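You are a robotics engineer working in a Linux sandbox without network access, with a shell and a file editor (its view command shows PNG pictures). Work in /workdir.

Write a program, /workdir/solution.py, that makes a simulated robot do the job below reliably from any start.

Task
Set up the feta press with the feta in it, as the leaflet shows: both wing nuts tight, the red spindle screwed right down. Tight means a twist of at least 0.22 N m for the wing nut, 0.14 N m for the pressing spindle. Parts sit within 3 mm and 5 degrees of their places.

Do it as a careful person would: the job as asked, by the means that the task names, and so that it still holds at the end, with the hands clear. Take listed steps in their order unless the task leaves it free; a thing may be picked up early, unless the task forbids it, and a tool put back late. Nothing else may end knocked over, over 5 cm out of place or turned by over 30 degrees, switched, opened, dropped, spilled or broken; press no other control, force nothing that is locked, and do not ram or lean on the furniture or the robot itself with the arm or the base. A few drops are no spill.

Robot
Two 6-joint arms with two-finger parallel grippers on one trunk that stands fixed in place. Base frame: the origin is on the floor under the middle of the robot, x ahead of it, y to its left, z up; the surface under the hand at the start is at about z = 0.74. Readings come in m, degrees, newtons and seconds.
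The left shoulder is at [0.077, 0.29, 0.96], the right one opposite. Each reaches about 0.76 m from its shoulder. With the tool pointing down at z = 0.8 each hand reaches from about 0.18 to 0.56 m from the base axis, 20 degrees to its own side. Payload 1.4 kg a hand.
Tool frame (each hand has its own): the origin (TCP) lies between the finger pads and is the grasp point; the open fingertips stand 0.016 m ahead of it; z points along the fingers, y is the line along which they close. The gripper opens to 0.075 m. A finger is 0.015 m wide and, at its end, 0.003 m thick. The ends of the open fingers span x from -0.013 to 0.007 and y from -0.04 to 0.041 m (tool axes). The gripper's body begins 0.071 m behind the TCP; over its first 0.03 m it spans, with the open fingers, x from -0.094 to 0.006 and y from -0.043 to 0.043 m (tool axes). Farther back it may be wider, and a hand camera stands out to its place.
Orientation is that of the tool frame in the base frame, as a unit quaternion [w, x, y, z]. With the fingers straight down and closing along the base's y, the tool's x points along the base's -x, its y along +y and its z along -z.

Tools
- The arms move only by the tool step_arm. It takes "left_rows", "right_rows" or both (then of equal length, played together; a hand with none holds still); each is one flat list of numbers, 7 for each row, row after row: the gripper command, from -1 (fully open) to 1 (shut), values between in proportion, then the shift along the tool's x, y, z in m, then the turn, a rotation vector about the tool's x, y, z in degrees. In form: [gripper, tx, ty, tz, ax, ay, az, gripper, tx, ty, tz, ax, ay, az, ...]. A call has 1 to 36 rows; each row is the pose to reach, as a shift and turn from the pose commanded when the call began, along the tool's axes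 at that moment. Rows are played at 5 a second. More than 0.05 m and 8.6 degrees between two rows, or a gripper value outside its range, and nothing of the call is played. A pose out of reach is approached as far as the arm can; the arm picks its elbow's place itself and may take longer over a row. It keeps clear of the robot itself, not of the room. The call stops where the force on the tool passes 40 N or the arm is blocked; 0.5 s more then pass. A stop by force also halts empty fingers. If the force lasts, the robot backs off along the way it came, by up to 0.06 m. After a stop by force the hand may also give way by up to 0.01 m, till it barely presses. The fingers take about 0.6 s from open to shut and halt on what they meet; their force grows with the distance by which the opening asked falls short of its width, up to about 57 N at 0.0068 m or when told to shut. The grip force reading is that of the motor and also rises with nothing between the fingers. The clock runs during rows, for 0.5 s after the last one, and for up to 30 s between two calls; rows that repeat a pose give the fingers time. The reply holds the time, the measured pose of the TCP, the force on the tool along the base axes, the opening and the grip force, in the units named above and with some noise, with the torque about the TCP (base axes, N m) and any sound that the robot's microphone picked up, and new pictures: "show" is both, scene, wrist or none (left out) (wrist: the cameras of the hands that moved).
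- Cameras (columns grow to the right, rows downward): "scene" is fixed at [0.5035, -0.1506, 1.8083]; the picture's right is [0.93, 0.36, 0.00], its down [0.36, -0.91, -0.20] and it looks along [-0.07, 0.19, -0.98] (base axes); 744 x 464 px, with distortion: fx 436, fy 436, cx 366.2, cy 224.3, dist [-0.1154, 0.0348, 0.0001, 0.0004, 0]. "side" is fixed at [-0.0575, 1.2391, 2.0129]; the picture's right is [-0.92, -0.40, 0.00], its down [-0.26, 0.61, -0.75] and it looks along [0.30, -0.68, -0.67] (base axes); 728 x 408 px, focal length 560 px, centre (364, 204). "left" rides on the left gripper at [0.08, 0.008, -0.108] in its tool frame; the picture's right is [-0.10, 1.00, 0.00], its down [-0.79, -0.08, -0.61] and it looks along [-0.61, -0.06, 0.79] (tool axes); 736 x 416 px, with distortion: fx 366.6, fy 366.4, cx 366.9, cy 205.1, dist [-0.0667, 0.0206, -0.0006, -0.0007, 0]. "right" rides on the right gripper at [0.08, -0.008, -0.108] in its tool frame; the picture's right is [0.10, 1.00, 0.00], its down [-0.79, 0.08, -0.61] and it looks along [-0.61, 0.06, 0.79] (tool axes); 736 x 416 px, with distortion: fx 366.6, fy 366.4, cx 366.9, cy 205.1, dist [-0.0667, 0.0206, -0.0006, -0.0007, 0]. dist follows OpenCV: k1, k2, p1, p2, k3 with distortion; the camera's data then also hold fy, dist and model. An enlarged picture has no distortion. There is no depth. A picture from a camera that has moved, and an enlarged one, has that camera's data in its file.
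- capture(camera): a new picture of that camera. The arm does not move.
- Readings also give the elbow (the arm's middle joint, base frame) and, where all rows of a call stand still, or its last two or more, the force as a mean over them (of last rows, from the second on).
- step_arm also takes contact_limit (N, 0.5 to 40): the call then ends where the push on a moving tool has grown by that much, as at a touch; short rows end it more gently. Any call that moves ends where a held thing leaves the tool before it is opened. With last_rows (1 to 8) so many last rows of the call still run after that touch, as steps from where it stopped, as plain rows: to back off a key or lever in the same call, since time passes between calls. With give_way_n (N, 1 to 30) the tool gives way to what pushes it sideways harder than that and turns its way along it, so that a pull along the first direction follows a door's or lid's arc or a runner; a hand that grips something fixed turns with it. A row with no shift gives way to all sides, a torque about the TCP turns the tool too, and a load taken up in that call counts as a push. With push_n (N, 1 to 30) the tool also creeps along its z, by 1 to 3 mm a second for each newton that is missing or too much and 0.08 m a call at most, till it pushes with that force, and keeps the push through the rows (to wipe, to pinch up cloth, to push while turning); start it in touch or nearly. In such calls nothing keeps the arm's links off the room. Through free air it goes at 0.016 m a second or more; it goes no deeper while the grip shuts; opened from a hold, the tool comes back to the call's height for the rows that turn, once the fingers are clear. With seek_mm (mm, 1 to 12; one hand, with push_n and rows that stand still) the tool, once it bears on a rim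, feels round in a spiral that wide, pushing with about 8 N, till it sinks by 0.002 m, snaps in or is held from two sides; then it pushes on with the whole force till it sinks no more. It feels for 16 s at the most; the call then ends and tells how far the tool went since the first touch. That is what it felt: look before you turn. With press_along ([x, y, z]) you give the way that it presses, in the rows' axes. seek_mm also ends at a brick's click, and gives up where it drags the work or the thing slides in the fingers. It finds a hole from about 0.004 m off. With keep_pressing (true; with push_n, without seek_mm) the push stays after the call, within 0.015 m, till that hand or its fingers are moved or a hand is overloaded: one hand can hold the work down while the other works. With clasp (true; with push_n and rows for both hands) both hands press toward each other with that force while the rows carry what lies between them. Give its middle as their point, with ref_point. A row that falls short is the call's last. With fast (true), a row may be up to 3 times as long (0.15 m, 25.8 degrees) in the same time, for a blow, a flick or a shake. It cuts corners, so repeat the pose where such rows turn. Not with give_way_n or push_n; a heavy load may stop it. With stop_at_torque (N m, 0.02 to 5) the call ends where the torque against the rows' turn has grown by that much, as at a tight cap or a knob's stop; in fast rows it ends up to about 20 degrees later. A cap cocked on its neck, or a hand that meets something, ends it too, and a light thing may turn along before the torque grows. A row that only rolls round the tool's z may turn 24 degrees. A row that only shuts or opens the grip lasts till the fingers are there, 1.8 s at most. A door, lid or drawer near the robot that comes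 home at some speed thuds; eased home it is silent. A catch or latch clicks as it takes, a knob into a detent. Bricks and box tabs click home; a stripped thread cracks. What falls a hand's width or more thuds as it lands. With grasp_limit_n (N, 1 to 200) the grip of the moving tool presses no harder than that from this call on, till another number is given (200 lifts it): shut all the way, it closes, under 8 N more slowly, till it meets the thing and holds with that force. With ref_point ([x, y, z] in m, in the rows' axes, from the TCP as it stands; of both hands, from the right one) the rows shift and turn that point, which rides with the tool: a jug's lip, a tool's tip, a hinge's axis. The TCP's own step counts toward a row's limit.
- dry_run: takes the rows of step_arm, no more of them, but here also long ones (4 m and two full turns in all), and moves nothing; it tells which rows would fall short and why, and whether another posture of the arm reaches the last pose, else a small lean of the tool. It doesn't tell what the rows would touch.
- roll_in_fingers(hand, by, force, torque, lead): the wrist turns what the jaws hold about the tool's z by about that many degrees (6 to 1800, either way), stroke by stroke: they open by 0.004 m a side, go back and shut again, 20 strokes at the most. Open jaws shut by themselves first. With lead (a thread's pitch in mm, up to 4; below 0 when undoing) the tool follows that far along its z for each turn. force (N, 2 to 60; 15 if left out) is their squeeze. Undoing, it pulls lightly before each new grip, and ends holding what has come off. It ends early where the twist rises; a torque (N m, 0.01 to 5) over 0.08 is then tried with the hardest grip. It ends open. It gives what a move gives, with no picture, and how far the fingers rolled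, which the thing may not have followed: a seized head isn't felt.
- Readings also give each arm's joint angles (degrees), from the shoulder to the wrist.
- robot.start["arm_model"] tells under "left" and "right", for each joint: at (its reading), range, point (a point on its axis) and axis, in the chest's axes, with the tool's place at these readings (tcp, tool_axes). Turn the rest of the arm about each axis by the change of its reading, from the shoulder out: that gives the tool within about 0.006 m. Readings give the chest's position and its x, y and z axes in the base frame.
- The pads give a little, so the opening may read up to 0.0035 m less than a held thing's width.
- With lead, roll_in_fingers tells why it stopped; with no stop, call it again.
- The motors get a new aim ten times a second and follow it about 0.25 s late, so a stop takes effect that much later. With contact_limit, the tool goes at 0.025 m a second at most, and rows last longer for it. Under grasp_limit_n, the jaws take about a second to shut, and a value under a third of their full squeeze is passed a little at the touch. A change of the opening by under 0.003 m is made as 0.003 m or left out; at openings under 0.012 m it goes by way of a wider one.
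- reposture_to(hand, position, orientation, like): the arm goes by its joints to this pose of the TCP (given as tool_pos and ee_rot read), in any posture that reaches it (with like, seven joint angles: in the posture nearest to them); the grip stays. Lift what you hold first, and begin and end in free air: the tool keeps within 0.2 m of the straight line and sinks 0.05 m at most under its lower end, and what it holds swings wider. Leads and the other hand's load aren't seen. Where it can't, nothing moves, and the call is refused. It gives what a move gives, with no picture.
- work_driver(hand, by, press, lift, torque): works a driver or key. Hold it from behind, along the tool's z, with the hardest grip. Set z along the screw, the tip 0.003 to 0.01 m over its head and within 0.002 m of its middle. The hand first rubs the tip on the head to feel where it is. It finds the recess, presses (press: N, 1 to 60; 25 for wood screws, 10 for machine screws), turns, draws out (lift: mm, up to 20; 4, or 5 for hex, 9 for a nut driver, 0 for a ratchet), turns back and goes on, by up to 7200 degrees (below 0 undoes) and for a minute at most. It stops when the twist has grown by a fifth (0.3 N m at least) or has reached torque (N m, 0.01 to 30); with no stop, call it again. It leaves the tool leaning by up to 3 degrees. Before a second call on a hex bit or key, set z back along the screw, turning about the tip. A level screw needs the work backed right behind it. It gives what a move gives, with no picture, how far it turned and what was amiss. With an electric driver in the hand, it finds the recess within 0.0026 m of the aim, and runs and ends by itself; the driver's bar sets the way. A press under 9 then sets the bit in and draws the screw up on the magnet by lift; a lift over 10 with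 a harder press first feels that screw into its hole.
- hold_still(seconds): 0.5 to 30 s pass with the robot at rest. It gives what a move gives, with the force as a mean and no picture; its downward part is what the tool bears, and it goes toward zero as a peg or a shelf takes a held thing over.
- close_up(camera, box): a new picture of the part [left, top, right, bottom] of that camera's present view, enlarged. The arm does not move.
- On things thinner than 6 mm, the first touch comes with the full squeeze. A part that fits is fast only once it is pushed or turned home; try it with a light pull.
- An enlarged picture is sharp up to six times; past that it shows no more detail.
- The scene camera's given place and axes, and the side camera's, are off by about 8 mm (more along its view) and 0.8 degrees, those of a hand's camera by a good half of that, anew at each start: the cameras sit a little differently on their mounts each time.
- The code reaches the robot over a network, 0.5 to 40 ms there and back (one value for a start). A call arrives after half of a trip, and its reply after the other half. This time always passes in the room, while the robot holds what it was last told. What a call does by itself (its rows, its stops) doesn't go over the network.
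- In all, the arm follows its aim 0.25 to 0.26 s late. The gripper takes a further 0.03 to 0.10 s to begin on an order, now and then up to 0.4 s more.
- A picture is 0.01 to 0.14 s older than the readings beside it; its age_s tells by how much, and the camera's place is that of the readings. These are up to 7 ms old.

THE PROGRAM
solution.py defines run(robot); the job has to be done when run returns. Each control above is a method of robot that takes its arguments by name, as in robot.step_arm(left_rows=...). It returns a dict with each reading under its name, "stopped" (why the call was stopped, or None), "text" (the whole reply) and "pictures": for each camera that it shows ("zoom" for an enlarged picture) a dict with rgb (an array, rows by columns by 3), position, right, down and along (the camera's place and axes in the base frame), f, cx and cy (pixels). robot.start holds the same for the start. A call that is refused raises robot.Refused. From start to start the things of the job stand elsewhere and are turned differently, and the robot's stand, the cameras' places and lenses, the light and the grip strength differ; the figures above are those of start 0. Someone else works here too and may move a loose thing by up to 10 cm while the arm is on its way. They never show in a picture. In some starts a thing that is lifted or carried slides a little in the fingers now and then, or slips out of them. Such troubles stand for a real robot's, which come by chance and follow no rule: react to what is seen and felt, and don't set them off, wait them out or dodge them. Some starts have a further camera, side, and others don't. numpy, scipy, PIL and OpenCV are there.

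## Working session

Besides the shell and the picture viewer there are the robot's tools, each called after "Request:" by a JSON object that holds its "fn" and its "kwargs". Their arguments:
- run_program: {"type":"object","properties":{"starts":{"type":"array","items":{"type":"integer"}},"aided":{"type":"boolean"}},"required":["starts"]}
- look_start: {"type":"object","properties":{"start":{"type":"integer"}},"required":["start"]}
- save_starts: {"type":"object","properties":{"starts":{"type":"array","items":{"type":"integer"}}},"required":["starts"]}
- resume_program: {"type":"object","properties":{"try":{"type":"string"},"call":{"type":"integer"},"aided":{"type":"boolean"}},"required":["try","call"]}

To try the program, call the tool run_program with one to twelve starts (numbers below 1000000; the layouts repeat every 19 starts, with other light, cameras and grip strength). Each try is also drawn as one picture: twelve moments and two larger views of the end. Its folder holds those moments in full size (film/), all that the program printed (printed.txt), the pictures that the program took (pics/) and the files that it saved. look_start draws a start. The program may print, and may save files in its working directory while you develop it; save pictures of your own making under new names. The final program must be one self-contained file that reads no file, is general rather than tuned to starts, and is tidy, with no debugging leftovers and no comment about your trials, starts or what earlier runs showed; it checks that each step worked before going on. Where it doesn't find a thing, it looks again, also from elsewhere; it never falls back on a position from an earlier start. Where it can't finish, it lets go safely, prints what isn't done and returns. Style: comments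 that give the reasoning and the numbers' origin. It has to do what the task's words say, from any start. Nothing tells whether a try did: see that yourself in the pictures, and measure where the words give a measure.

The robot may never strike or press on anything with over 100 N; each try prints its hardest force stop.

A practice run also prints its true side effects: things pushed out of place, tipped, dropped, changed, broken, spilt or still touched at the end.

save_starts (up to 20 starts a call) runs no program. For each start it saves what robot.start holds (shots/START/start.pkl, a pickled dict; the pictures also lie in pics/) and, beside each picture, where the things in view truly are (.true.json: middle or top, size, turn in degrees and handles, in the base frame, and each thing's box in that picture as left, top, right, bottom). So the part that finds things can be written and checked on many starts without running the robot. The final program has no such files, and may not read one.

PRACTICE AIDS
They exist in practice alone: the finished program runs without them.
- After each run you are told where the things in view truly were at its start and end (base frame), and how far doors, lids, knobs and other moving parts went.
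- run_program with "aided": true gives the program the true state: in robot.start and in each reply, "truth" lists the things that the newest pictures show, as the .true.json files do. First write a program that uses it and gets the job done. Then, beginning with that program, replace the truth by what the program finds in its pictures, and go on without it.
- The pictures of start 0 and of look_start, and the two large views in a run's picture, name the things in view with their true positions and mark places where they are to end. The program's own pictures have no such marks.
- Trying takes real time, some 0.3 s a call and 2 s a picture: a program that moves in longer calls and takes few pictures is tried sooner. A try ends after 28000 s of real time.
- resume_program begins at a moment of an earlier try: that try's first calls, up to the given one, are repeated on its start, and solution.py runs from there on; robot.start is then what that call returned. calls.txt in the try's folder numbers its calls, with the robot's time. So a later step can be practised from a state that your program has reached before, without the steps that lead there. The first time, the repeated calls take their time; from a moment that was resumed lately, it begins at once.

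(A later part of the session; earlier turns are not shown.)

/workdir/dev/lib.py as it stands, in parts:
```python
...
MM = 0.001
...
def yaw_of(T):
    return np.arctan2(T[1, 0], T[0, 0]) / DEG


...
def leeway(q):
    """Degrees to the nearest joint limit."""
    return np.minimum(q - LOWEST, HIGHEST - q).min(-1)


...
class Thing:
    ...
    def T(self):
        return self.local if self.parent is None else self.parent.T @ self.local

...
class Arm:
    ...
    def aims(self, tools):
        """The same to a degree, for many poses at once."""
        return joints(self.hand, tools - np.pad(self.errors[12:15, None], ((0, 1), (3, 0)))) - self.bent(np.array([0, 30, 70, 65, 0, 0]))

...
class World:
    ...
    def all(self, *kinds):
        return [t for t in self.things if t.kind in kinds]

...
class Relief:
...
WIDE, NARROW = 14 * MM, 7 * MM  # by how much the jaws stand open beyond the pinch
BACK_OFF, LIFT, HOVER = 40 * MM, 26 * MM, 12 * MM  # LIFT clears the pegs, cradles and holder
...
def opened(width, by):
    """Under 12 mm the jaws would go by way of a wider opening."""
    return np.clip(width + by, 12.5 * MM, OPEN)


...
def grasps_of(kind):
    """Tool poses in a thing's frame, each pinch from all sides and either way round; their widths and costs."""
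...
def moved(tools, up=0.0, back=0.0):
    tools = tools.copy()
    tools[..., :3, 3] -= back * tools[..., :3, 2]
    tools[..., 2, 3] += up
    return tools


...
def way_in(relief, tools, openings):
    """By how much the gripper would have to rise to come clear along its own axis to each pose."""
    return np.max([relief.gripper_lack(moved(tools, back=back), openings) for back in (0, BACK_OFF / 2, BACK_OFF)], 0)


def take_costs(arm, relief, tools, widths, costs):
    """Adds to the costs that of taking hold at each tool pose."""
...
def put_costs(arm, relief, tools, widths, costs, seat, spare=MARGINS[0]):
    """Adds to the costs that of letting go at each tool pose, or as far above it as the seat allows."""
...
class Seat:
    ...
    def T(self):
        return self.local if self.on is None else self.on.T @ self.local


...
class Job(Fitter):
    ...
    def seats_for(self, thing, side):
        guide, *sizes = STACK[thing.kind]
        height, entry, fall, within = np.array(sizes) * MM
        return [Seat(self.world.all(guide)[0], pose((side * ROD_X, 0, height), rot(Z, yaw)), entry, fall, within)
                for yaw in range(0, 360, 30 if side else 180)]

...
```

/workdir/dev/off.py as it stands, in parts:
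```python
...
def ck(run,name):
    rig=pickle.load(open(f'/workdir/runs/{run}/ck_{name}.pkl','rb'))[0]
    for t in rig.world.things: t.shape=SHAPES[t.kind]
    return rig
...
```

```bash
cd /workdir/dev/src; cat p85_screw.py p90_job.py; cat ../dv.py ../off.py ../mkworld.py ../ed.py ../lg; cat ../../solution.py
```

```text
# --------------------------------------------------------------------------------------
# Screwing
# --------------------------------------------------------------------------------------
class Thread:
    """In mm: pitch; the height on the base at which the part meets its thread, and at which it is down;
    the height and width of the pinch on it. first, period: the turns (degrees) of the fingers round it
    at which they fit. torque: where to stop (N m). slant: the most that the tool may lean as it is set on."""

    def __init__(self, pitch, mouth, home, pinch, width, first, period, torque, slant):
        self.pitch, self.mouth, self.home, self.width = np.array([pitch, mouth, home, width]) * MM
        self.torque, self.slant = torque, slant
        # The wrist lies 44 mm beside the fingers. Leaning towards the camera brings it over the thread, which saves reach.
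        turns = [rot(Z, yaw) @ DOWN @ rot(Y, -lean) for yaw in range(first, first + 360, period) for lean in (0, 8, 16)]
        self.grasps = np.array([pose(pinch * MM * Z - 11 * MM * R[:, 2], R) for R in turns])


# The torques are half as much again as asked for, and short of the 0.55 N m that turn the whole press.
# A nut's hub creeps in the pads till a wing bears on a finger, 16 degrees on; half of that is given ahead.
THREADS = {"nut": Thread(1.25, 134, 124.8, 9.5, 17, -8, 180, 0.33, 35), "spindle": Thread(4, 124.8, 104, 56, 42.3, 0, 60, 0.22, 62)}
CLEAR_OF_WINGS = 0.06  # the opening for turning back round a nut (42 mm) or the knob (47 mm)
NOTCH = 6  # degrees a row; the torque stop acts 0.25 s late, by when this adds 0.1 N m


def screwed(centre, degrees, sink=0.0):
    """A clockwise turn, as seen from above, about the vertical through centre."""
    return pose(centre - sink * Z, rot(Z, -degrees)) @ pose(-centre)


def arcs(arm, centre, tools, margin=4):
    """By how many degrees the arm can screw on from each tool pose; below zero, it can't get there."""
    free = leeway(arm.aims(np.array([screwed(centre, NOTCH * k) @ tools for k in range(35)]))) > margin
    return NOTCH * (np.cumprod(free, 0).sum(0) - 1)


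class Fitter(Hauler):
    def turn(self, arm, centre, T, angles, pitch=0.0, **options):
        """Leads the tool through T, screwed on by each of the angles."""
        readings = [forward(arm.hand, arm.aim(screwed(centre, a, pitch * a / 360) @ T))[0] for a in angles]
        return self.play(arm, readings + readings[-1:], **options)

    def stroke(self, arm, thing, side, **options):
        """Screws the held part on as far as the arm goes, and lets go of it. Tells whether it has met the torque."""
        world, thread = self.world, THREADS[thing.kind]
        centre = apply(world.base.T, np.array([side * ROD_X, 0, thread.mouth]))
        angles = np.arange(NOTCH, max(arcs(arm, centre, arm.T[None], margin=0)[0], NOTCH) + 1, NOTCH)
        clear = Relief(world).gripper_lack(np.array([screwed(centre, a) @ arm.T for a in angles]), CLEAR_OF_WINGS) < MARGINS[0]
        stopped = self.turn(arm, centre, arm.T, angles[:max(np.cumprod(clear).sum(), 1)], thread.pitch, **options)
        on_base = inv(world.base.T) @ thing.T
        world.reset(thing, world.base.T @ pose((side * ROD_X, 0, on_base[2, 3]), rot(Z, yaw_of(on_base))), spread((0.2, 0.2, 1), (0.3, 0.3, 4)), world.base)
        world.loosen(world.base, NUDGED)
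        arm.held = None
        self.jaws(arm, CLEAR_OF_WINGS)
        return "torque" in (stopped or "")

    def start_thread(self, thing, side):
        """Sets the part on its thread and gives it a first turn under a light push."""
        thread, relief = THREADS[thing.kind], Relief(self.world, [thing])

        def suits(arm, seat, grasps):
            arc = np.zeros(len(grasps))
            upright = -grasps[:, 2, 2] > np.cos(thread.slant * DEG)
            arc[upright] = arcs(arm, seat.T[:3, 3], seat.T @ grasps[upright])
            for a in (35, 70):
                k = np.flatnonzero(arc >= 70)
                arc[k] *= relief.gripper_lack(screwed(seat.T[:3, 3], a) @ seat.T @ grasps[k], CLEAR_OF_WINGS) < 0
            return np.where(arc >= 70, (np.maximum(180 - arc, 0) / 90) ** 2, np.inf)

        seats = [Seat(self.world.base, pose((side * ROD_X, 0, thread.mouth), rot(Z, yaw)), suits=suits) for yaw in range(0, 360, 15)]
        arm, seat = self.fetch(thing, seats)
        for aside in np.vstack([0 * Z, 0 * Z, ring(2 * MM, 0, n=4)]):
            self.steer(arm, shifted(seat.T @ inv(thing.local), aside + 3 * MM * Z), 0.5 * MM)
            self.lower(arm, 14 * MM, 4)
            if misfit(thing, seat)[1] < -1.3 * MM:  # the thread's tapered start takes it in by 2.5 mm
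                break
            self.move(arm, moved(arm.T, up=HOVER))
            self.check_aim(arm, seat)
        else:
            raise Trouble(f"the {thing.kind} doesn't find its thread")
        self.world.tie(thing, self.world.base, seat.T, spread((1, 1, 1000), 90))
        self.stroke(arm, thing, side, push_n=3)
        self.move(arm, moved(arm.T, back=BACK_OFF))

    def next_grip(self, thing, busy):
        """The arm and grasp that allow the longest stroke; the busy arm and an upright tool are preferred."""
        thread = THREADS[thing.kind]
        tools = thing.T @ thread.grasps
        clear = Relief(self.world, [thing]).gripper_lack(tools, CLEAR_OF_WINGS) < MARGINS[0]
        arc = np.array([arcs(arm, thing.T[:3, 3], tools) for arm in self.arms]) * clear
        worth = np.minimum(arc, 190) - 500 * (1 + thread.grasps[:, 2, 2]) + 60 * np.array([[arm is busy] for arm in self.arms])
        arm, k = np.unravel_index(np.where(arc >= 2 * NOTCH, worth, -np.inf).argmax(), arc.shape)
        if arc[arm, k] < 2 * NOTCH:
            raise Trouble(f"the {thing.kind} is out of reach for turning")
        return self.arms[arm], thread.grasps[k]

    def screw_down(self, thing, side):
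        """Turns the part stroke by stroke, till it has met the torque in two strokes running."""
        thread, busy, stops = THREADS[thing.kind], None, 0
        for _ in range(int((thread.mouth - thread.home) / thread.pitch * 3) + 8):
            arm, grasp = self.next_grip(thing, busy)
            if arm is busy:
                T = thing.T @ grasp
                back = wrap(yaw_of(T[:, 1:]) - yaw_of(arm.T[:, 1:]) - 100) + 100
                self.turn(arm, thing.T[:3, 3], T, np.linspace(back, 0, int(abs(back) / 15) + 2), fast=True)
                self.find_in_place(arm, thing)
                self.steer(arm, thing.T @ grasp)
            else:
                if busy:
                    self.move(busy, moved(busy.T, back=BACK_OFF))
                self.approach(arm, thing, grasp, CLEAR_OF_WINGS - WIDE)
            busy, height = arm, thing.local[2, 3]
            self.grip(arm, thing, thread.width, 60)
            self.world.attach(thing, arm, STILL)
            push = {"push_n": 3} if height > thread.mouth - 4.5 * MM else {}  # the thread may not have caught yet
            stops = stops + 1 if self.stroke(arm, thing, side, stop_at_torque=thread.torque, **push) else 0
            if stops == 2:
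                break
        self.move(arm, moved(arm.T, back=BACK_OFF))
        self.find_in_place(arm, thing)
        high = thing.local[2, 3] - thread.home
        if stops < 2 or high > 2.5 * MM:
            raise Trouble(f"the {thing.kind} is {high / MM:.0f} mm from down and {'stuck' if stops else 'not tight'}")

    def find_in_place(self, arm, thing):
        """Measures a part on its thread, which may not have followed the fingers all the way."""
        picture = self.snap(arm)
        self.check_press(picture, arm.camera, thing)
        if not self.look_at(arm, thing, STILL, SCREWED, picture=picture):
            raise Lost(thing, "isn't on its thread")


# --------------------------------------------------------------------------------------
# The job
# --------------------------------------------------------------------------------------
# In the leaflet's order. For each kind, in mm: what guides it, its height on that, how far above that
# its guides begin, from how high it may be let go, and how far off the base's middle it may end.
STACK = {"tray": ("base", 25, 5.7, 2, 2.3), "drain": ("base", 28, 14.6, 5, 1.5), "mould": ("drain", 6, 21.5, 2, 2.6),
         "feta": ("mould", 0, 55, 32, 4), "plate": ("mould", 40.3, 14.7, 2, 3), "tube": ("base", 25, 109, 10, 3), "bar": ("base", 111, 23, 3, 3)}


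STEPS_OF_LEAFLET = [("tray", 0), ("drain", 0), ("mould", 0), ("feta", 0), ("plate", 0), ("tube", 1), ("tube", -1), ("bar", 0),
                    ("nut", 1), ("nut", -1), ("spindle", 0)]  # with the side, for what goes on a rod


class Job(Fitter):
    def __init__(self, robot):
        super().__init__(robot)
        self.undone, self.loose = list(STEPS_OF_LEAFLET), []

    def seats_for(self, thing, side):
        guide, *sizes = STACK[thing.kind]
        height, entry, fall, within = np.array(sizes) * MM
        return [Seat(self.world.all(guide)[0], pose((side * ROD_X, 0, height), rot(Z, yaw)), entry, fall, within)
                for yaw in range(0, 360, 30 if side else 180)]

    def stack(self, thing, side):
        seats = self.seats_for(thing, side)
        if not (thing.parent is self.world.base and any(sits(thing, seat) for seat in seats)):
            arm, seat = self.fetch(thing, seats)
            self.insert(arm, seat)
            self.release(arm, seat)
            if not sits(thing, seat):
                aside, above, turn = misfit(thing, seat)
                raise Trouble(f"the {thing.kind} sits {aside / MM:.1f} mm aside, {above / MM:.1f} mm high and {turn:.1f} degrees askew")

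    def mount(self, thing, side):
        if thing not in self.world.things:
            self.find_again(thing)
        self.bring_within_reach()
        if thing.kind in STACK:
            return self.stack(thing, side)
        if not on_thread(thing):
            self.start_thread(thing, side)
        self.screw_down(thing, side)

    def find_on_press(self, thing):
        """Looks from two sides whether the thing is about where it was believed to be on the press."""
        arm = min((arm for arm in self.arms if not arm.held), key=lambda arm: np.linalg.norm(HIP[arm.hand] - self.world.base.T[:3, 3]))
        if thing.parent is not self.world.base:
            self.world.attach(thing, self.world.base, STILL)
        return any(self.look_at(arm, thing, spread(1, 2), spread(8, 10), picture=self.look_over_press(arm, roll)) for roll in (-60, 60))

    def recover(self, trouble, again):
        """again: whether the last try has failed too; then a load is put down, to be taken anew."""
        lost = getattr(trouble, "thing", None)
        near_press = lost in self.loose and np.linalg.norm(gap(lost.T, self.world.base.T)[:2]) < 0.13 and lost in self.world.things
        for arm in self.arms:
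            if arm.held and (arm.held is lost or again):
                self.shed(arm)
        if isinstance(trouble, Blocked):
            self.take_stock()
        if lost and not (near_press and self.find_on_press(lost)):
            self.find_again(lost)

    def persist(self, step, *arguments, tries=8):
        """Runs a step till it works, putting right between the tries what can be put right."""
        trouble = None
        for k in range(tries):
            try:
                if trouble:
                    self.recover(trouble, k % 3 == 0)
                return step(*arguments)
            except Trouble as error:
                trouble = error
        raise trouble

    def prepare(self):
        self.loose = [thing for thing in self.persist(self.survey, tries=2) if thing is not self.world.base]
        for arm in self.arms:
            self.persist(self.calibrate, arm)

    def assemble(self):
        while self.undone:
            kind, side = self.undone[0]
            thing = max((t for t in self.loose if t.kind == kind), key=lambda t: t in self.world.things)
            self.persist(self.mount, thing, side)
            self.loose.remove(thing)
            self.undone.pop(0)

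    def stand_clear(self):
        for arm in self.arms:
            if arm.held:
                self.shed(arm)
        for arm in self.arms:
            self.park(arm)


def run(robot):
    job = Job(robot)
    try:
        job.prepare()
        job.assemble()
        print("The press is set up.")
    except Trouble as trouble:
        print(f"Stopped, since {trouble}. Not done: {', '.join(kind for kind, _ in job.undone)}.")
    try:
        job.persist(job.stand_clear, tries=3)
    except Trouble as trouble:
        print(f"The hands may not be clear, since {trouble}.")
"""Development wrapper: logging, truth, checkpoints."""
import sys,os,time,pickle,glob,traceback,functools
import lib
from lib import *
np.set_printoptions(suppress=True,linewidth=220,precision=1)
KIND={'press base':'base','drip tray':'tray','drain plate':'drain','cheese mould':'mould','feta block':'feta','pressing plate':'plate','spacer tube':'tube','cross bar':'bar','wing nut':'nut','pressing spindle':'spindle','green prep board':'green board','white prep board':'white board'}
S=dict(n=0,t=0,f=None,pic=0,depth=0)
def log(*a):
    if S['f'] is None: S['f']=open('log.txt','w',buffering=1)
    print('%4d %6.1f'%(S['n'],S['t'])+' '*S['depth'],*a,file=S['f'])
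def mm(d): return np.r_[d[:3]/MM,d[3:]/DEG]
def overlay(w,pic,cam,name,things=None,scale=1):
    im=pic.rgb[:,:,::-1].copy()
    for t in things or w.things:
        if t.shape is None or (things is None and t.kind in('cradle','peg')): continue
        s=Sight(pic,cam.T,t.shape,t.T,w.blockers(t,cam))
        if len(s.edge):
            for u in s.pixels: cv2.circle(im,(int(u[0]*16),int(u[1]*16)),12,(255,0,255),-1,cv2.LINE_AA,4)
    os.makedirs('ov',exist_ok=True); cv2.imwrite('ov/'+name+'.jpg',cv2.resize(im,None,fx=scale,fy=scale,interpolation=cv2.INTER_AREA))
def patch(cls,name):
    def deco(f):
        old=getattr(cls,name)
        @functools.wraps(old)
        def new(*a,**k): return f(old,*a,**k)
        setattr(cls,name,new)
    return deco
@patch(Rig,'call')
def _(old,s,control,**a):
    S['n']+=1; before={x.hand:x.read for x in s.arms}
    try: r=old(s,control,**a)
    except Exception as e:
        log('REFUSED',control,e); raise
    S['t']=r.get('time_s',S['t']); S['last']=r
    if 'truth' in r and r['truth']: S['truth']=r['truth']
    if control not in('capture','close_up'):
        with open('moves.pkl','ab') as f: pickle.dump((S['n'],control,a,before,{k:v for k,v in r.items() if k not in('pictures','truth')}),f)
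        hs=[h for h in HANDS if h+'_rows' in a] or [a.get('hand','left')]
        for h in hs:
            arm=s.world.arms[h]; o={k:v for k,v in a.items() if not k.endswith('rows')}
            log(control[:4],h[0],len(a.get(h+'_rows',[]))//7,o or '','p',arm.T[:3,3]/MM,'q',arm.q.round().astype(int),'w%.1f g%.0f'%(arm.width/MM,arm.squeeze),'F',r.get(h+'_mean force',r[h+'_wrist_force']),'M',r[h+'_torque'],('STOP '+str(r['stopped']).replace('the force on the tool changed by as much as was asked','touch')[:110]) if r['stopped'] else '')
        extra=[l for l in r['text'].split('\n') if not l.startswith(('time_s','left_','right_','chest','truth','left joints allow','right joints allow','stopped in row')) and l.strip()]
        if extra: log('   text:',' | '.join(extra)[:500])
    return r
FITS=[]
@patch(Fit,'__init__')
def _(old,s,*a,**k):
    old(s,*a,**k); FITS.append(s); del FITS[:-5]
@patch(Rig,'measure')
def _(old,s,thing,picture,camera,*slacks,**kw):
    FITS.clear(); w=s.world; T0=inv(camera.T)@thing.T; L0=thing.T; r=old(s,thing,picture,camera,*slacks,**kw)
    if r is not None:
        d=gap(L0,thing.T if False else camera.T@T0); d=gap(camera.T@T0,thing.T); c=np.sqrt(np.diag(w.doubt(thing,camera)))
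        log('  see',thing.kind,camera.kind,'f%d'%picture.f[0],r,' '.join('[%.2f %.2f n%d]'%(f.support,f.tint,len(f.sight.edge)) for f in FITS),'d',mm(d),'sd',mm(c))
        if S.get('ov',1) and (slacks or r is False) and camera.kind!='scene': overlay(w,picture,camera,'%04d_%s'%(S['n'],thing.kind.replace(' ','')),[thing])
    elif slacks: log('  see',thing.kind,'out of sight')
    return r
@patch(Rig,'steer')
def _(old,s,arm,T,within=MM):
    old(s,arm,T,within); log('  steer miss',mm(gap(T,arm.T)))
@patch(Rig,'route')
def _(old,s,arm,goal):
    t=time.process_time(); r=old(s,arm,goal); log('  route rows',len(r),'cpu %.1f'%(time.process_time()-t)); return r
def trace(cls,*names):
    for name in names:
        def f(old,s,*a,name=name,**k):
            log('>>',name,*[getattr(x,'kind',None) or getattr(x,'hand','') for x in a]); S['depth']+=1
            try: return old(s,*a,**k)
            except Trouble as e:
                log('!!',name,e); raise
            finally: S['depth']-=1
        patch(cls,name)(f)
trace(Hands,'take','hover','insert','release','shed'); trace(Surveyor,'calibrate','survey','find_again','search')
@patch(lib,'next_leg')
def _(old,world,thing,seats,known=()):
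    t=time.process_time(); r=old(world,thing,seats,known)
    if r: log('leg',thing.kind,r[0].hand,'grasp',r[1][:3,3]/MM,'z',r[1][:3,2].round(2).tolist(),'y',r[1][:3,1].round(2).tolist(),'direct' if r[3] in seats else 'via %s'%(r[3].T[:3,3]/MM),'cpu %.1f'%(time.process_time()-t))
    return r
def compare(w,truth):
    out=[]
    for t in w.things:
        c=apply(t.T,t.shape.middle); e=[c-o['centre'] for o in truth if KIND.get(o['name'])==t.kind]
        if e: out.append('%s %s'%(t.kind,(min(e,key=np.linalg.norm)/MM).round().astype(int)))
    return ' '.join(out)
def save(rig,name):
    r=rig.robot; rig.robot=None; pickle.dump((rig,S['n']),open('ck_%s.pkl'%name,'wb')); rig.robot=r; log('CHECKPOINT',name,'after call',S['n'])
def resume(robot):
    """the checkpoint whose time and readings match robot.start"""
    if robot.start['time_s']==0: return None,None
    k=os.getcwd().split('start')[-1]; best=None
    for f in sorted(glob.glob('/workdir/runs/*_start%s/ck_*.pkl'%k),reverse=True):
        try: rig,n=pickle.load(open(f,'rb'))
        except Exception: continue
        e=max(np.linalg.norm(a.read[:3,3]-robot.start[a.hand+'_tool_pos']) for a in rig.arms)+abs(getattr(rig,'_t',0)-robot.start['time_s'])*1e-4
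        if best is None or e<best[0]-1e-7: best=e,rig,n,f
    e,rig,n,f=best
    for t in rig.world.members:
        if getattr(t,'kind',None) in SHAPES: t.shape=SHAPES[t.kind]
    rig.robot=robot; S['n']=n; log('resumed',f,e); return rig,f.split('ck_')[-1][:-4]
_save=save
def save(rig,name): rig._t=S['t']; _save(rig,name)
trace(Job,'stack','recover')
def report(R):
    w=R.world; b=w.base
    return ' '.join('%s%s'%(t.kind[:3],np.r_[t.local[:3,3]/MM,wrap(yaw_of(t.local),180)].round(1).tolist()) for t in w.things if t.parent is b)
trace(Fitter,'start_thread','screw_down')
@patch(Fitter,'stroke')
def _(old,s,arm,thing,side,**k):
    q=arm.q[5]; r=old(s,arm,thing,side,**k); log('### stroke roll %.0f..%.0f lean %.0f z %.1f'%(q,arm.q[5],angle_between(arm.T[:3,2],-Z),thing.local[2,3]/MM),r); return r
trace(Hauler,'drag'); trace(Job,'find_on_press'); trace(Surveyor,'take_stock')
@patch(lib,'plan_drag')
def _(old,world):
    r=old(world); log('plan_drag',r[0].hand,'grasp',r[1][:3,3]/MM,'z',r[1][:3,2].round(2).tolist(),'from',world.base.T[:2,3]/MM,'%.0f'%yaw_of(world.base.T),'to',r[3][-1][:2,3]/MM,'%.0f'%yaw_of(r[3][-1]),'stretch %.3f'%stretch(*flat(r[3][-1]))); return r
@patch(Job,'persist')
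def _(old,s,step,*a,**k):
    name=step.__name__
    if name=='mount' and not S.get('first'): save(s,'%s%s'%(a[0].kind,a[1] or ''))
    S['first']=False
    if name=='mount' and S.get('until')==a[0].kind: raise Trouble('(until)')
    return old(s,step,*a,**k)
@patch(Job,'recover')
def _(old,s,trouble,again):
    S.setdefault('troubles',[]).append('%d:%s'%(S['n'],str(trouble).replace('the ','')[:42])); log('TROUBLE',trouble); return old(s,trouble,again)
def main(robot,until=None):
    R,name=resume(robot); S['until']=until; t0=time.time()
    try:
        if R is None: R=Job(robot); R.prepare()
        else: S['first']=True
        R.assemble(); print('DONE',end=' ')
    except Trouble as e: print('GAVE UP',R.undone[0],e); log('GAVE UP',e)
    except Exception as e: print('CRASH',repr(e)); log(traceback.format_exc()[-1500:])
    try: R.persist(R.stand_clear,tries=3)
    except Exception as e: print('CLEAR',repr(e)); log(traceback.format_exc()[-1500:])
    log('END',report(R)); print('real %.0f cpu %.0f'%(time.time()-t0,time.process_time()),S.get('troubles',''))
"""offline helpers"""
from lib import *
import lib,pickle,json,glob,sys
from PIL import Image
np.set_printoptions(suppress=True,linewidth=220,precision=2)
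def mm(d): return np.r_[d[:3]/MM,d[3:]/DEG]
def pics(run): return sorted(glob.glob(f'/workdir/runs/{run}/pics/*.png'))
def pic(f):
    d=json.load(open(f[:-4]+'.json')); d['rgb']=np.array(Image.open(f).convert('RGB')); return Picture(d)
def ck(run,name):
    rig=pickle.load(open(f'/workdir/runs/{run}/ck_{name}.pkl','rb'))[0]
    for t in rig.world.things: t.shape=SHAPES[t.kind]
    return rig
def draw(p,sights,box=None,k=3):
    im=cv2.resize(p.rgb[:,:,::-1],None,fx=k,fy=k,interpolation=cv2.INTER_CUBIC)
    for s in sights:
        for u in s.pixels: cv2.circle(im,(int((u[0]+.5)*k*16-8),int((u[1]+.5)*k*16-8)),20,(255,0,255),-1,cv2.LINE_AA,4)
    return im if box is None else im[box[1]*k:box[3]*k,box[0]*k:box[2]*k]
from off import *
from tru import truth
from dv import KIND
def mkworld(k):
    st=pickle.load(open(f'/workdir/shots/{k}/start.pkl','rb')); w=World(st)
    ts=truth(k)
    if not any(o['name']=='green prep board' for o in ts): ts.append(dict(name='green prep board',centre=[0.49,-0.09,0.757],yaw=-90,size=[0,0,0]))
    for o in ts:
        kind=KIND.get(o['name'])
        if kind in ('base','green board','white board'):
            w.add(kind,pose((*o['centre'][:2],TABLE),rot(Z,o['yaw'])),LYING)
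        elif kind in ('tray','drain','mould','feta','plate','tube','bar'):
            w.add(kind,pose((*o['centre'][:2],TABLE+BOARD),rot(Z,o['yaw'])),LYING)
    w.base=w.all('base')[0]; w.edge=w.base.T[0,3]-0.25
    return w
def sub(f,a,b,c=1):
    import glob
    f=glob.glob('/workdir/dev/src/'+f+'*')[0]
    s=open(f).read(); assert a in s,(f,a); open(f,'w').write(s.replace(a,b,c))
def swap(f,a,b,new):
    """replaces from the start of a up to the start of b (None: the end)"""
    import glob
    f=glob.glob('/workdir/dev/src/'+f+'*')[0]
    s=open(f).read(); i=s.index(a); j=len(s) if b is None else s.index(b,i+1); open(f,'w').write(s[:i]+new+s[j:])
#!/bin/bash
# lg run from to  : compact view of a log by call number
grep -v "joints allow a turn about the tool's z of: \[[-0-9., ]*\]$" /workdir/runs/$1/log.txt | awk -v a=${2:-0} -v b=${3:-99999} '($1+0>=a && $1+0<=b) || $1 !~ /^[0-9]+$/' | sed -e 's/  */ /g' -e 's/\[ /[/g' -e 's/ \]/]/g' -e 's/ sd \[.*//' | cut -c1-${4:-210}
import sys; sys.path.insert(0,'/workdir/dev')
import dv
def run(robot): dv.main(robot)
```

```bash
cd /workdir; ls runs/031_start19 runs/031_start25 runs/031_start33 | head -80; grep -n "TROUBLE\|CHECKPOINT\|^.* leg \|plan_drag\|END\|GAVE" runs/031_start33/log.txt | cut -c1-220
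```

```text
runs/031_start19:
calls.txt
ck_drain.pkl
ck_feta.pkl
ck_mould.pkl
ck_tray.pkl
film
film.png
log.txt
moves.pkl
ov
pics
printed.txt
solution.py

runs/031_start25:
calls.txt
ck_bar.pkl
ck_drain.pkl
ck_feta.pkl
ck_mould.pkl
ck_nut1.pkl
ck_plate.pkl
ck_tray.pkl
ck_tube-1.pkl
ck_tube1.pkl
film
film.png
log.txt
moves.pkl
ov
pics
printed.txt
solution.py

runs/031_start33:
calls.txt
ck_bar.pkl
ck_drain.pkl
ck_feta.pkl
ck_mould.pkl
ck_plate.pkl
ck_tray.pkl
ck_tube-1.pkl
ck_tube1.pkl
film
film.png
log.txt
moves.pkl
ov
pics
printed.txt
solution.py
42:  21   58.2 CHECKPOINT tray after call 21
44:  21   58.2  plan_drag left grasp [-84.5   6.1  52.1] z [-0.35, -0.61, -0.71] from [494.6  66.8] 156 to [377.4 146.2] 178 stretch 0.434
83:  52  116.4  leg tray left grasp [-24.6  46.   21.7] z [0.26, 0.0, -0.97] y [0.0, 1.0, 0.0] direct cpu 1.1
106:  68  136.4  leg tray left grasp [-25.8  45.7  22.1] z [0.26, -0.0, -0.97] y [-0.0, 1.0, -0.0] direct cpu 0.1
137:  85  156.6 CHECKPOINT drain after call 85
139:  85  156.6  leg drain left grasp [-60.5   0.   27. ] z [0.0, 0.0, -1.0] y [1.0, 0.0, 0.0] via [550.5 297.9 751.9] cpu 5.0
160:  98  174.9  leg drain left grasp [-60.5  -0.7  26.1] z [0.0, -0.0, -1.0] y [1.0, 0.0, 0.0] via [574.  358.2 751.9] cpu 3.6
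178: 108  189.1  leg drain left grasp [-60.5  -5.   29.7] z [0.0, 0.5, -0.87] y [1.0, 0.0, 0.0] direct cpu 0.1
201: 124  204.4  leg drain left grasp [-60.6  -5.5  30.8] z [0.01, 0.49, -0.87] y [1.0, -0.01, 0.01] direct cpu 0.1
275: 170  283.8 TROUBLE the drain sits 6.6 mm aside, 8.8 mm high and 9.9 degrees askew
278: 170  283.8  leg drain left grasp [60.5 10.  29.7] z [0.0, -0.5, -0.87] y [-1.0, -0.0, -0.0] direct cpu 0.1
302: 184  303.1  leg drain left grasp [60.6 10.3 28.6] z [-0.01, -0.5, -0.87] y [-1.0, 0.0, 0.01] direct cpu 0.1
357: 216  343.8 CHECKPOINT mould after call 216
359: 216  343.8  leg mould left grasp [ 0.  0. 52.] z [0.0, 0.0, -1.0] y [-0.0, -1.0, -0.0] direct cpu 0.8
378: 229  359.1  leg mould left grasp [ 0.3 -0.1 51.4] z [-0.0, 0.0, -1.0] y [-0.0, -1.0, -0.0] direct cpu 0.0
408: 241  373.5 CHECKPOINT feta after call 241
410: 241  373.5  leg feta right grasp [ 0.  0. 44.] z [0.0, 0.0, -1.0] y [0.0, 1.0, 0.0] via [385.4 -42.  740. ] cpu 3.3
436: 259  405.7  leg feta right grasp [ 1.1  0.7 49.5] z [0.05, 0.0, -1.0] y [0.01, 1.0, 0.0] via [374.5   5.9 740. ] cpu 3.1
444: 261  412.5 TROUBLE the place of the feta is out of reach
447: 261  412.5  leg feta right grasp [ 2.6 -0.3 54.2] z [-0.06, -0.02, -1.0] y [-0.01, 1.0, -0.02] via [391.7 -12.2 740. ] cpu 2.2
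468: 273  427.9  leg feta left grasp [ 0.  0. 44.] z [0.0, 0.0, -1.0] y [-0.0, -1.0, -0.0] direct cpu 0.0
493: 289  459.9  leg feta left grasp [ 0.9 -0.1 42.2] z [0.02, -0.01, -1.0] y [-0.0, -1.0, 0.01] direct cpu 0.0
524: 302  475.0 CHECKPOINT plate after call 302
526: 302  475.0  leg plate left grasp [ 0.  0. 33.] z [0.0, 0.0, -1.0] y [0.26, 0.97, 0.0] direct cpu 1.3
547: 316  492.4  leg plate left grasp [ 0.8 -0.2 31.9] z [0.01, -0.0, -1.0] y [0.26, 0.97, 0.0] direct cpu 0.0
583: 331  510.1 CHECKPOINT tube1 after call 331
585: 331  510.1  leg tube left grasp [-1.6  1.6 83.7] z [0.18, -0.18, -0.97] y [-0.71, -0.71, -0.0] direct cpu 0.9
605: 345  525.5  leg tube left grasp [-1.4  1.3 83.7] z [0.19, -0.19, -0.96] y [-0.71, -0.71, -0.0] direct cpu 0.2
643: 361  549.7 CHECKPOINT tube-1 after call 361
645: 361  549.7  leg tube left grasp [ 0.6 -2.2 83.7] z [-0.07, 0.25, -0.97] y [0.97, 0.26, 0.0] direct cpu 0.2
667: 377  565.5  leg tube left grasp [ 0.8 -2.1 82.1] z [-0.08, 0.25, -0.97] y [0.97, 0.26, -0.02] direct cpu 0.2
706: 392  584.3 CHECKPOINT bar after call 392
716: 396  623.4 TROUBLE there is no way to bring the bar to its place
723: 398  654.8 TROUBLE there is no way to bring the bar to its place
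730: 400  686.2 TROUBLE there is no way to bring the bar to its place
737: 402  717.6 TROUBLE there is no way to bring the bar to its place
744: 404  748.6 TROUBLE there is no way to bring the bar to its place
751: 406  779.9 TROUBLE there is no way to bring the bar to its place
758: 408  810.9 TROUBLE there is no way to bring the bar to its place
765: 410  841.9 GAVE UP there is no way to bring the bar to its place
768: 411  866.0 END dra[-0.9, -0.3, 27.4, 0.3] mou[0.0, -0.2, 34.3, 0.5] pla[-1.3, -1.2, 73.7, 0.5] tub[87.6, 0.5, 24.5, 89.8] tub[-88.6, -0.0, 25.1, -60.0] tra[-0.7, -0.6, 23.6, 0.1] fet[1.3, 2.0, 34.3, -0.0]
```

```bash
cd /workdir; cat dev/tru.py; grep -n "TROUBLE\|CHECKPOINT\|^.* leg \|plan_drag\|END\|GAVE" runs/031_start25/log.txt | cut -c1-220;  grep -n "TROUBLE\|CHECKPOINT\|^.* leg \|plan_drag\|END\|GAVE" runs/031_start31/log.txt | cut -c1-250
```

```text
import json,glob
def truth(k):
    out=[]
    for f in sorted(glob.glob(f'/workdir/shots/{k%19}/pics/*.true.json')):
        for o in json.load(open(f))['things']:
            if not any(o['name']==p['name'] and o['centre']==p['centre'] for p in out): out.append(o)
    return out
39:  18   51.4 CHECKPOINT tray after call 18
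41:  18   51.4  plan_drag left grasp [-88.    5.   53.7] z [0.0, -0.5, -0.87] from [557.6 134.2] 0 to [387.2 151.9] -0 stretch 0.441
79:  48  105.1  leg tray left grasp [-68.6   5.   20.7] z [0.0, -0.5, -0.87] y [1.0, 0.0, 0.0] via [557.   48.6 740. ] cpu 5.3
97:  59  122.5 TROUBLE the fingers met something on their way to the tray
100:  59  122.5  leg tray left grasp [-68.6  29.   20.7] z [0.0, -0.5, -0.87] y [1.0, 0.0, 0.0] via [552.6  44.8 740. ] cpu 4.1
119:  72  136.8  leg tray left grasp [-68.2  28.9  21. ] z [0.01, -0.51, -0.86] y [1.0, 0.01, 0.01] via [552.6  44.8 740. ] cpu 4.0
137:  81  150.8  leg tray left grasp [-24.6  46.   21.7] z [0.26, 0.0, -0.97] y [0.0, 1.0, 0.0] direct cpu 0.1
157:  94  165.8  leg tray left grasp [-24.4  46.7  21.4] z [0.26, -0.02, -0.97] y [0.01, 1.0, -0.01] direct cpu 0.0
188: 109  183.0 CHECKPOINT drain after call 109
190: 109  183.0  leg drain left grasp [60.5  2.6 26.7] z [0.0, -0.26, -0.97] y [1.0, 0.0, 0.0] via [582.6 356.2 752. ] cpu 6.2
215: 126  205.7  leg drain left grasp [60.5  1.8 25.9] z [-0.01, -0.27, -0.96] y [1.0, 0.0, -0.01] via [582.6 355.7 752. ] cpu 4.3
234: 137  220.2  leg drain left grasp [60.5  5.  29.7] z [0.0, -0.5, -0.87] y [-1.0, -0.0, -0.0] direct cpu 0.1
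253: 149  237.0  leg drain left grasp [60.6  3.8 29.3] z [-0.01, -0.5, -0.87] y [-1.0, 0.01, 0.01] direct cpu 0.1
299: 174  265.4 CHECKPOINT mould after call 174
301: 174  265.4  leg mould left grasp [ 0.  0. 52.] z [0.0, 0.0, -1.0] y [0.0, 1.0, 0.0] direct cpu 0.8
321: 187  281.4  leg mould left grasp [-0.4  0.  52. ] z [0.0, -0.0, -1.0] y [0.0, 1.0, -0.0] direct cpu 0.0
349: 198  296.2 CHECKPOINT feta after call 198
351: 198  296.2  leg feta right grasp [-5.5  0.  42.5] z [0.5, 0.0, -0.87] y [0.0, 1.0, 0.0] via [490.2  41.9 740. ] cpu 3.0
377: 214  326.4  leg feta right grasp [-5.9 -0.1 44.8] z [0.49, -0.0, -0.87] y [0.0, 1.0, -0.0] via [490.2  41.9 740. ] cpu 2.8
398: 226  340.0  leg feta left grasp [ 0.  0. 44.] z [0.0, 0.0, -1.0] y [-0.0, -1.0, -0.0] direct cpu 0.0
424: 243  371.7  leg feta left grasp [ 1.6 -0.1 41.9] z [0.01, 0.0, -1.0] y [-0.0, -1.0, -0.0] direct cpu 0.0
455: 257  390.9 CHECKPOINT plate after call 257
457: 257  390.9  leg plate left grasp [ 0.  0. 33.] z [0.0, 0.0, -1.0] y [0.87, 0.5, 0.0] direct cpu 1.3
477: 270  405.5  leg plate left grasp [ 0.2 -0.1 31.7] z [0.0, -0.0, -1.0] y [0.87, 0.5, 0.0] direct cpu 0.0
509: 283  420.1 CHECKPOINT tube1 after call 283
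511: 283  420.1  leg tube left grasp [-4.5  0.  82.8] z [0.5, -0.0, -0.87] y [0.0, 1.0, 0.0] direct cpu 0.8
533: 299  436.7  leg tube left grasp [-4.9 -0.  82.6] z [0.5, 0.01, -0.87] y [-0.0, 1.0, 0.01] direct cpu 0.2
563: 313  455.8 CHECKPOINT tube-1 after call 313
565: 313  455.8  leg tube left grasp [ 0.  -2.3 83.7] z [0.0, 0.26, -0.97] y [1.0, 0.0, 0.0] direct cpu 0.2
586: 328  471.7  leg tube left grasp [ 0.  -1.6 82.7] z [0.01, 0.26, -0.97] y [1.0, -0.0, 0.01] direct cpu 0.2
625: 346  501.4 CHECKPOINT bar after call 346
627: 346  501.4  leg bar right grasp [ 1.8  2.8 15.2] z [-0.26, -0.39, -0.88] y [-0.0, -0.91, 0.41] direct cpu 7.6
651: 363  541.4  leg bar right grasp [ 2.6  4.  15.8] z [-0.26, -0.4, -0.88] y [0.0, -0.91, 0.41] direct cpu 0.0
685: 378  560.4 CHECKPOINT nut1 after call 378
687: 378  560.4  leg nut right grasp [ 0.  12.  16.5] z [0.0, -1.0, -0.0] y [1.0, 0.0, 0.0] via [ 400.2 -127.4  760.5] cpu 9.4
696: 381  574.1 TROUBLE the nut lies otherwise than planned
704: 384  585.7 TROUBLE there is no way to bring the nut to its place
712: 387  605.7 TROUBLE there is no way to bring the nut to its place
720: 390  625.4 TROUBLE there is no way to bring the nut to its place
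728: 393  644.5 TROUBLE there is no way to bring the nut to its place
736: 396  666.9 TROUBLE there is no way to bring the nut to its place
744: 399  688.9 TROUBLE there is no way to bring the nut to its place
752: 402  710.7 GAVE UP there is no way to bring the nut to its place
755: 403  726.5 END bar[0.5, -0.0, 111.0, -0.1] dra[-0.5, 0.5, 28.2, 0.5] mou[0.2, 0.5, 34.7, 0.0] pla[1.5, -0.0, 73.4, 0.1] tub[87.4, -0.1, 24.8, 29.9] tub[-87.5, -0.1, 25.1, -60.0] tra[0.4, 0.1, 23.9, 0.1] fet[-0.7, 3.
40:  24   56.0 CHECKPOINT tray after call 24
42:  24   56.0  plan_drag left grasp [-85.5   0.7  54.7] z [-0.25, -0.07, -0.97] from [446.7 122.2] -3 to [353.2 126.7] -3 stretch 0.420
80:  54  104.7  leg tray left grasp [-27.   46.   20.7] z [0.5, 0.0, -0.87] y [0.0, 1.0, 0.0] via [511.5 -11.9 740. ] cpu 4.8
104:  70  125.8  leg tray left grasp [-26.   46.   21.8] z [0.46, -0.01, -0.89] y [-0.0, 1.0, -0.01] via [462.9 -20.9 740. ] cpu 4.2
126:  82  143.7  leg tray right grasp [-24.6 -46.   21.7] z [0.26, 0.0, -0.97] y [0.0, 1.0, 0.0] direct cpu 0.1
154:  99  170.9  leg tray right grasp [-25.6 -45.8  21.4] z [0.26, 0.01, -0.96] y [-0.01, 1.0, 0.01] direct cpu 0.1
185: 115  190.5 TROUBLE the base isn't where it was
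205: 129  198.3 CHECKPOINT drain after call 129
207: 129  198.3  leg drain left grasp [-60.5   0.   27. ] z [0.0, 0.0, -1.0] y [1.0, 0.0, 0.0] via [497.9 323.1 751.9] cpu 5.5
227: 141  222.7  leg drain left grasp [-60.5   0.1  26.2] z [0.0, -0.0, -1.0] y [1.0, 0.0, 0.0] via [506.  351.8 751.9] cpu 4.1
249: 154  240.7  leg drain left grasp [-60.5  -5.   29.7] z [0.0, 0.5, -0.87] y [1.0, 0.0, 0.0] direct cpu 0.1
271: 168  254.6  leg drain left grasp [-60.6  -5.6  28.2] z [0.01, 0.5, -0.87] y [1.0, -0.01, 0.01] direct cpu 0.1
315: 194  285.8 CHECKPOINT mould after call 194
317: 194  285.8  leg mould left grasp [ 0.  0. 52.] z [0.0, 0.0, -1.0] y [0.0, 1.0, 0.0] direct cpu 0.8
336: 205  301.2  leg mould left grasp [ 0.8  0.1 51.8] z [0.0, 0.0, -1.0] y [0.0, 1.0, 0.0] direct cpu 0.0
365: 218  314.9 CHECKPOINT feta after call 218
367: 218  314.9  leg feta right grasp [ 0.  0. 44.] z [0.0, 0.0, -1.0] y [0.0, 1.0, 0.0] via [332.7  13.8 740. ] cpu 3.7
390: 234  344.2  leg feta right grasp [-0.4  0.  45.8] z [-0.02, 0.0, -1.0] y [-0.01, 1.0, 0.0] via [374.9   0.7 740. ] cpu 3.4
413: 246  360.8  leg feta left grasp [ 0.  0. 44.] z [0.0, 0.0, -1.0] y [0.0, 1.0, 0.0] direct cpu 0.0
442: 266  391.3  leg feta left grasp [-1.1  0.1 44.9] z [-0.01, 0.0, -1.0] y [0.0, 1.0, 0.0] direct cpu 0.0
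474: 281  408.4 CHECKPOINT plate after call 281
476: 281  408.4  leg plate left grasp [ 0.  0. 33.] z [0.0, 0.0, -1.0] y [1.0, 0.0, 0.0] direct cpu 1.2
503: 299  426.0  leg plate left grasp [ 0.2  0.2 31.3] z [-0.01, 0.01, -1.0] y [1.0, 0.03, -0.01] direct cpu 0.1
534: 315  441.8 CHECKPOINT tube1 after call 315
536: 315  441.8  leg tube left grasp [-2.2  0.6 83.7] z [0.25, -0.07, -0.97] y [0.26, 0.97, 0.0] direct cpu 0.9
559: 332  460.4  leg tube left grasp [-2.8  0.8 83. ] z [0.24, -0.06, -0.97] y [0.26, 0.97, -0.0] direct cpu 0.1
597: 353  493.2 CHECKPOINT tube-1 after call 353
599: 353  493.2  leg tube left grasp [-1.2  2.  83.7] z [0.13, -0.22, -0.97] y [-0.87, -0.5, -0.0] direct cpu 0.2
620: 368  511.7  leg tube left grasp [-1.3  1.9 81.8] z [0.14, -0.23, -0.96] y [-0.87, -0.5, -0.01] direct cpu 0.2
659: 387  538.6 CHECKPOINT bar after call 387
661: 387  538.6  leg bar right grasp [ 2.2  1.7 17. ] z [-0.26, -0.2, -0.94] y [-0.0, -0.98, 0.21] direct cpu 1.8
686: 404  573.5  leg bar right grasp [ 3.8  2.7 18.9] z [-0.25, -0.17, -0.95] y [0.0, -0.99, 0.17] via [373.7 -28.8 740. ] cpu 7.3
705: 416  594.0  leg bar left grasp [ 0.  0. 19.] z [0.0, 0.0, -1.0] y [-0.0, -1.0, -0.0] direct cpu 0.1
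732: 432  621.0  leg bar left grasp [-0.4 -0.1 18.4] z [0.0, 0.0, -1.0] y [-0.0, -1.0, -0.0] direct cpu 0.1
779: 453  644.1 CHECKPOINT nut1 after call 453
781: 453  644.1  leg nut right grasp [ 0.  10.4 22.5] z [0.0, -0.87, -0.5] y [1.0, 0.0, 0.0] via [385.5 -35.9 743.5] cpu 3.2
807: 470  668.1  leg nut right grasp [-0.4 11.8 22.3] z [0.01, -0.86, -0.51] y [1.0, 0.0, 0.02] via [385.5 -35.9 743.5] cpu 2.9
832: 486  689.1  leg nut left grasp [-2.8  0.  18.6] z [0.26, 0.0, -0.97] y [0.0, 1.0, 0.0] direct cpu 0.3
860: 507  726.7  leg nut left grasp [-3.1  0.1 17.6] z [0.25, 0.0, -0.97] y [-0.01, 1.0, -0.0] direct cpu 0.3
1067: 642  956.8 CHECKPOINT nut-1 after call 642
1069: 642  956.8  leg nut right grasp [ 0.  10.4 22.5] z [0.0, -0.87, -0.5] y [1.0, 0.0, 0.0] via [ 353.2 -129.9  755.5] cpu 2.8
1095: 660  983.4  leg nut right grasp [-2.   9.5 22.4] z [0.2, -0.83, -0.52] y [0.98, 0.22, 0.01] via [298.4  -9.9 743.5] cpu 2.7
1117: 673  996.9  leg nut left grasp [ 0.  0. 19.] z [0.0, 0.0, -1.0] y [-0.0, -1.0, -0.0] direct cpu 0.3
1140: 689 1020.4  leg nut left grasp [-0.6  0.1 17.6] z [0.01, -0.0, -1.0] y [0.01, -1.0, 0.0] direct cpu 0.3
1385: 802 1225.1 CHECKPOINT spindle after call 802
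1387: 802 1225.1  leg spindle right grasp [ 0.  9. 31.] z [0.0, -1.0, -0.0] y [-1.0, -0.0, -0.0] via [379.5 -19.4 761.2] cpu 2.3
1416: 824 1252.2  leg spindle right grasp [-0.3 10.5 32. ] z [-0.02, -1.0, -0.0] y [-1.0, 0.02, 0.02] via [379.5 -19.4 761.2] cpu 2.0
1440: 839 1265.4  leg spindle left grasp [ 0.   7.8 60.5] z [0.0, -0.87, -0.5] y [1.0, 0.0, 0.0] direct cpu 2.2
1470: 860 1298.6 TROUBLE the spindle has slipped
1487: 879 1319.8  leg spindle left grasp [ 0.   7.8 60.5] z [0.0, -0.87, -0.5] y [1.0, 0.0, 0.0] direct cpu 2.2
1509: 895 1342.8  leg spindle left grasp [ 0.   7.4 60. ] z [0.0, -0.87, -0.49] y [1.0, 0.0, -0.0] direct cpu 2.1
1707: 992 1508.6 END bar[0.4, -0.2, 110.4, 0.4] dra[0.0, 1.7, 28.5, -0.2] mou[-0.9, 2.1, 34.6, -0.3] pla[-1.5, 3.3, 73.4, -0.3] tub[87.7, 0.2, 24.2, 0.4] tub[-87.8, 0.6, 24.4, 88.2] fet[-2.2, -0.2, 34.2, -0.5] nut[88.0, 0.2, 124.5, 3.9] nut[-88.0, 0.
```

```bash
cd /workdir; cat > /tmp/a.py <<'E'
from off import *
R=ck('031_start33','bar'); w=R.world
for t in w.things: print(t.kind, t.T[:3,3]/MM, yaw_of(t.T), getattr(t.parent,'kind',None))
bar=w.all('bar')[0]
seats=R.seats_for(bar,0)
g,wd,own=grasps_of('bar')
rel=Relief(w,[bar])
for arm in w.arms.values():
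    tools=bar.T@g
    room=np.min([leeway(arm.aims(T)) for T in (tools, moved(tools, up=LIFT), moved(tools, back=BACK_OFF))], 0)
    k=np.argsort(-room)[:10]
    print(arm.hand,len(g))
    for i in k: print(g[i][:3,3]/MM,g[i][:3,2],tools[i][:3,2],'room %.1f'%room[i],arm.aims(tools[i]),way_in(rel,tools[i][None],opened(wd[i],NARROW))/MM)
    c=take_costs(arm,rel,tools,wd,own); print(np.sort(c)[:5])
    for s in seats: print('put',np.sort(put_costs(arm,rel,s.T@g,wd,np.zeros(len(g)),s))[:5])
E
cd dev; PYTHONPATH=.:$PYTHONPATH python3 /tmp/a.py
```

```text
base [377.95 143.49 740.66] -179.51944793704848 None
leaflet [818.92 108.39 740.05] -1.1611300882058422 None
green board [ 482.29 -229.44  739.98] 97.3938716376913 None
white board [498.55 340.   739.95] 78.26002498666362 None
bar [ 604.94 -214.78  760.07] 96.27920459458414 None
drain [378.96 143.88 768.  ] -179.2317861123979 base
mould [378.02 143.78 774.94] -179.01930625058407 base
plate [379.39 144.98 814.32] 1.002940353521039 base
tube [290.39 142.33 765.36] 90.26063478821418 base
tube [466.64 144.32 765.57] -59.48696992353234 base
spindle [ 517.69 -328.79  773.16] 108.35412887395087 None
tray [378.73 144.13 764.28] 0.5516560222264373 base
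feta [376.73 141.6  775.  ] -179.5479681024031 base
nut [ 381.48 -280.71  760.5 ] 166.47867846143777 None
nut [ 480.58 -209.33  760.42] 84.58330259755719 None
cradle [ 601.72 -215.28  761.99] 96.8529173372323 None
peg [566.72 420.77 752.  ] -3.117614122091092 None
peg [468.93 441.7  752.  ] -0.10432534029593335 None
left 196
[-8.94  1.42 12.2 ] [-0.87 -0.2  -0.46] [ 0.32 -0.84 -0.44] room -22.0 [-39.45  94.45  14.    10.07 -25.6   44.51] [20.45]
[-10.05   2.01  13.52] [-0.71 -0.29 -0.65] [ 0.4  -0.67 -0.63] room -22.0 [-42.56  90.52  14.    24.54 -12.31  46.44] [4.21]
[-13.19   2.75  15.18] [-0.26 -0.39 -0.88] [ 0.47 -0.22 -0.86] room -22.0 [ -42.83   88.68   14.     46.81    9.96 -133.  ] [3.97]
[-18.5    2.47  14.54] [ 0.5  -0.35 -0.79] [ 0.34  0.53 -0.77] room -22.0 [-51.9   90.11  14.    90.21  37.52  19.5 ] [40.86]
[-16.81   2.75  15.18] [ 0.26 -0.39 -0.88] [ 0.41  0.3  -0.86] room -22.0 [-51.24  88.1   14.    75.39  31.33  29.39] [21.64]
[-15.     2.85  15.39] [ 0.   -0.41 -0.91] [ 0.45  0.04 -0.89] room -22.0 [-49.95  86.98  14.    61.91  22.86  37.03] [3.26]
[-13.19   2.75  15.18] [-0.26 -0.39 -0.88] [ 0.47 -0.22 -0.86] room -22.0 [-48.02  86.89  14.    49.43  12.49  42.4 ] [4.2]
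[-11.5    2.47  14.54] [-0.5  -0.35 -0.79] [ 0.45 -0.46 -0.77] room -22.0 [-45.5   88.01  14.    37.27   0.61  45.57] [4.52]
[-17.2    1.71  17.03] [ 0.26 -0.2  -0.94] [ 0.22  0.28 -0.93] room -22.0 [-49.45  87.22  14.    81.95  21.38  31.69] [12.56]
[-19.25   1.53  16.2 ] [ 0.5  -0.18 -0.85] [ 0.17  0.52 -0.84] room -22.0 [-50.5   89.46  14.    94.62  28.3   24.65] [28.82]
[inf inf inf inf inf]
put [0.   0.   0.   0.06 0.06]
put [0.   0.   0.   0.06 0.06]
right 196
[ 0.    2.85 15.39] [ 0.   -0.41 -0.91] [ 0.45  0.04 -0.89] room 34.6 [ 14.92  58.24  71.7   25.98  -3.81 -81.17] [3.29]
[15.    2.85 15.39] [ 0.   -0.41 -0.91] [ 0.45  0.04 -0.89] room 33.3 [ 16.6   58.88  70.43  26.74  -4.57 -79.67] [3.38]
[-15.     2.85  15.39] [ 0.   -0.41 -0.91] [ 0.45  0.04 -0.89] room 33.3 [ 13.22  57.71  72.74  25.36  -3.05 -82.69] [3.2]
[-16.81   2.75  15.18] [ 0.26 -0.39 -0.88] [ 0.41  0.3  -0.86] room 31.7 [-1.83 61.59 68.4  27.61 18.66 83.54] [21.64]
[13.19  2.75 15.18] [ 0.26 -0.39 -0.88] [ 0.41  0.3  -0.86] room 30.9 [ 11.38  55.91  75.23  23.28  12.72 -84.23] [4.34]
[-1.81  2.75 15.18] [ 0.26 -0.39 -0.88] [ 0.41  0.3  -0.86] room 30.9 [-0.15 61.1  69.5  26.52 17.94 85.14] [16.23]
[13.19  2.75 15.18] [ 0.26 -0.39 -0.88] [ 0.41  0.3  -0.86] room 29.3 [ 1.54 60.72 70.36 25.57 17.21 86.73] [19.6]
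[-1.81  2.75 15.18] [ 0.26 -0.39 -0.88] [ 0.41  0.3  -0.86] room 29.2 [  9.65  55.69  75.6   23.47  13.54 -85.79] [4.25]
[-15.     2.85  15.39] [ 0.   -0.41 -0.91] [ 0.45  0.04 -0.89] room 27.8 [ 3.03 56.76 74.51 24.31  1.57 88.22] [3.26]
[-16.81   2.75  15.18] [ 0.26 -0.39 -0.88] [ 0.41  0.3  -0.86] room 27.6 [  7.92  55.56  75.76  23.8   14.34 -87.37] [4.17]
[1.02 1.12 1.34 1.4  1.42]
put [0.44 0.44 0.57 0.86 0.86]
put [0.44 0.44 0.57 0.86 0.86]
```

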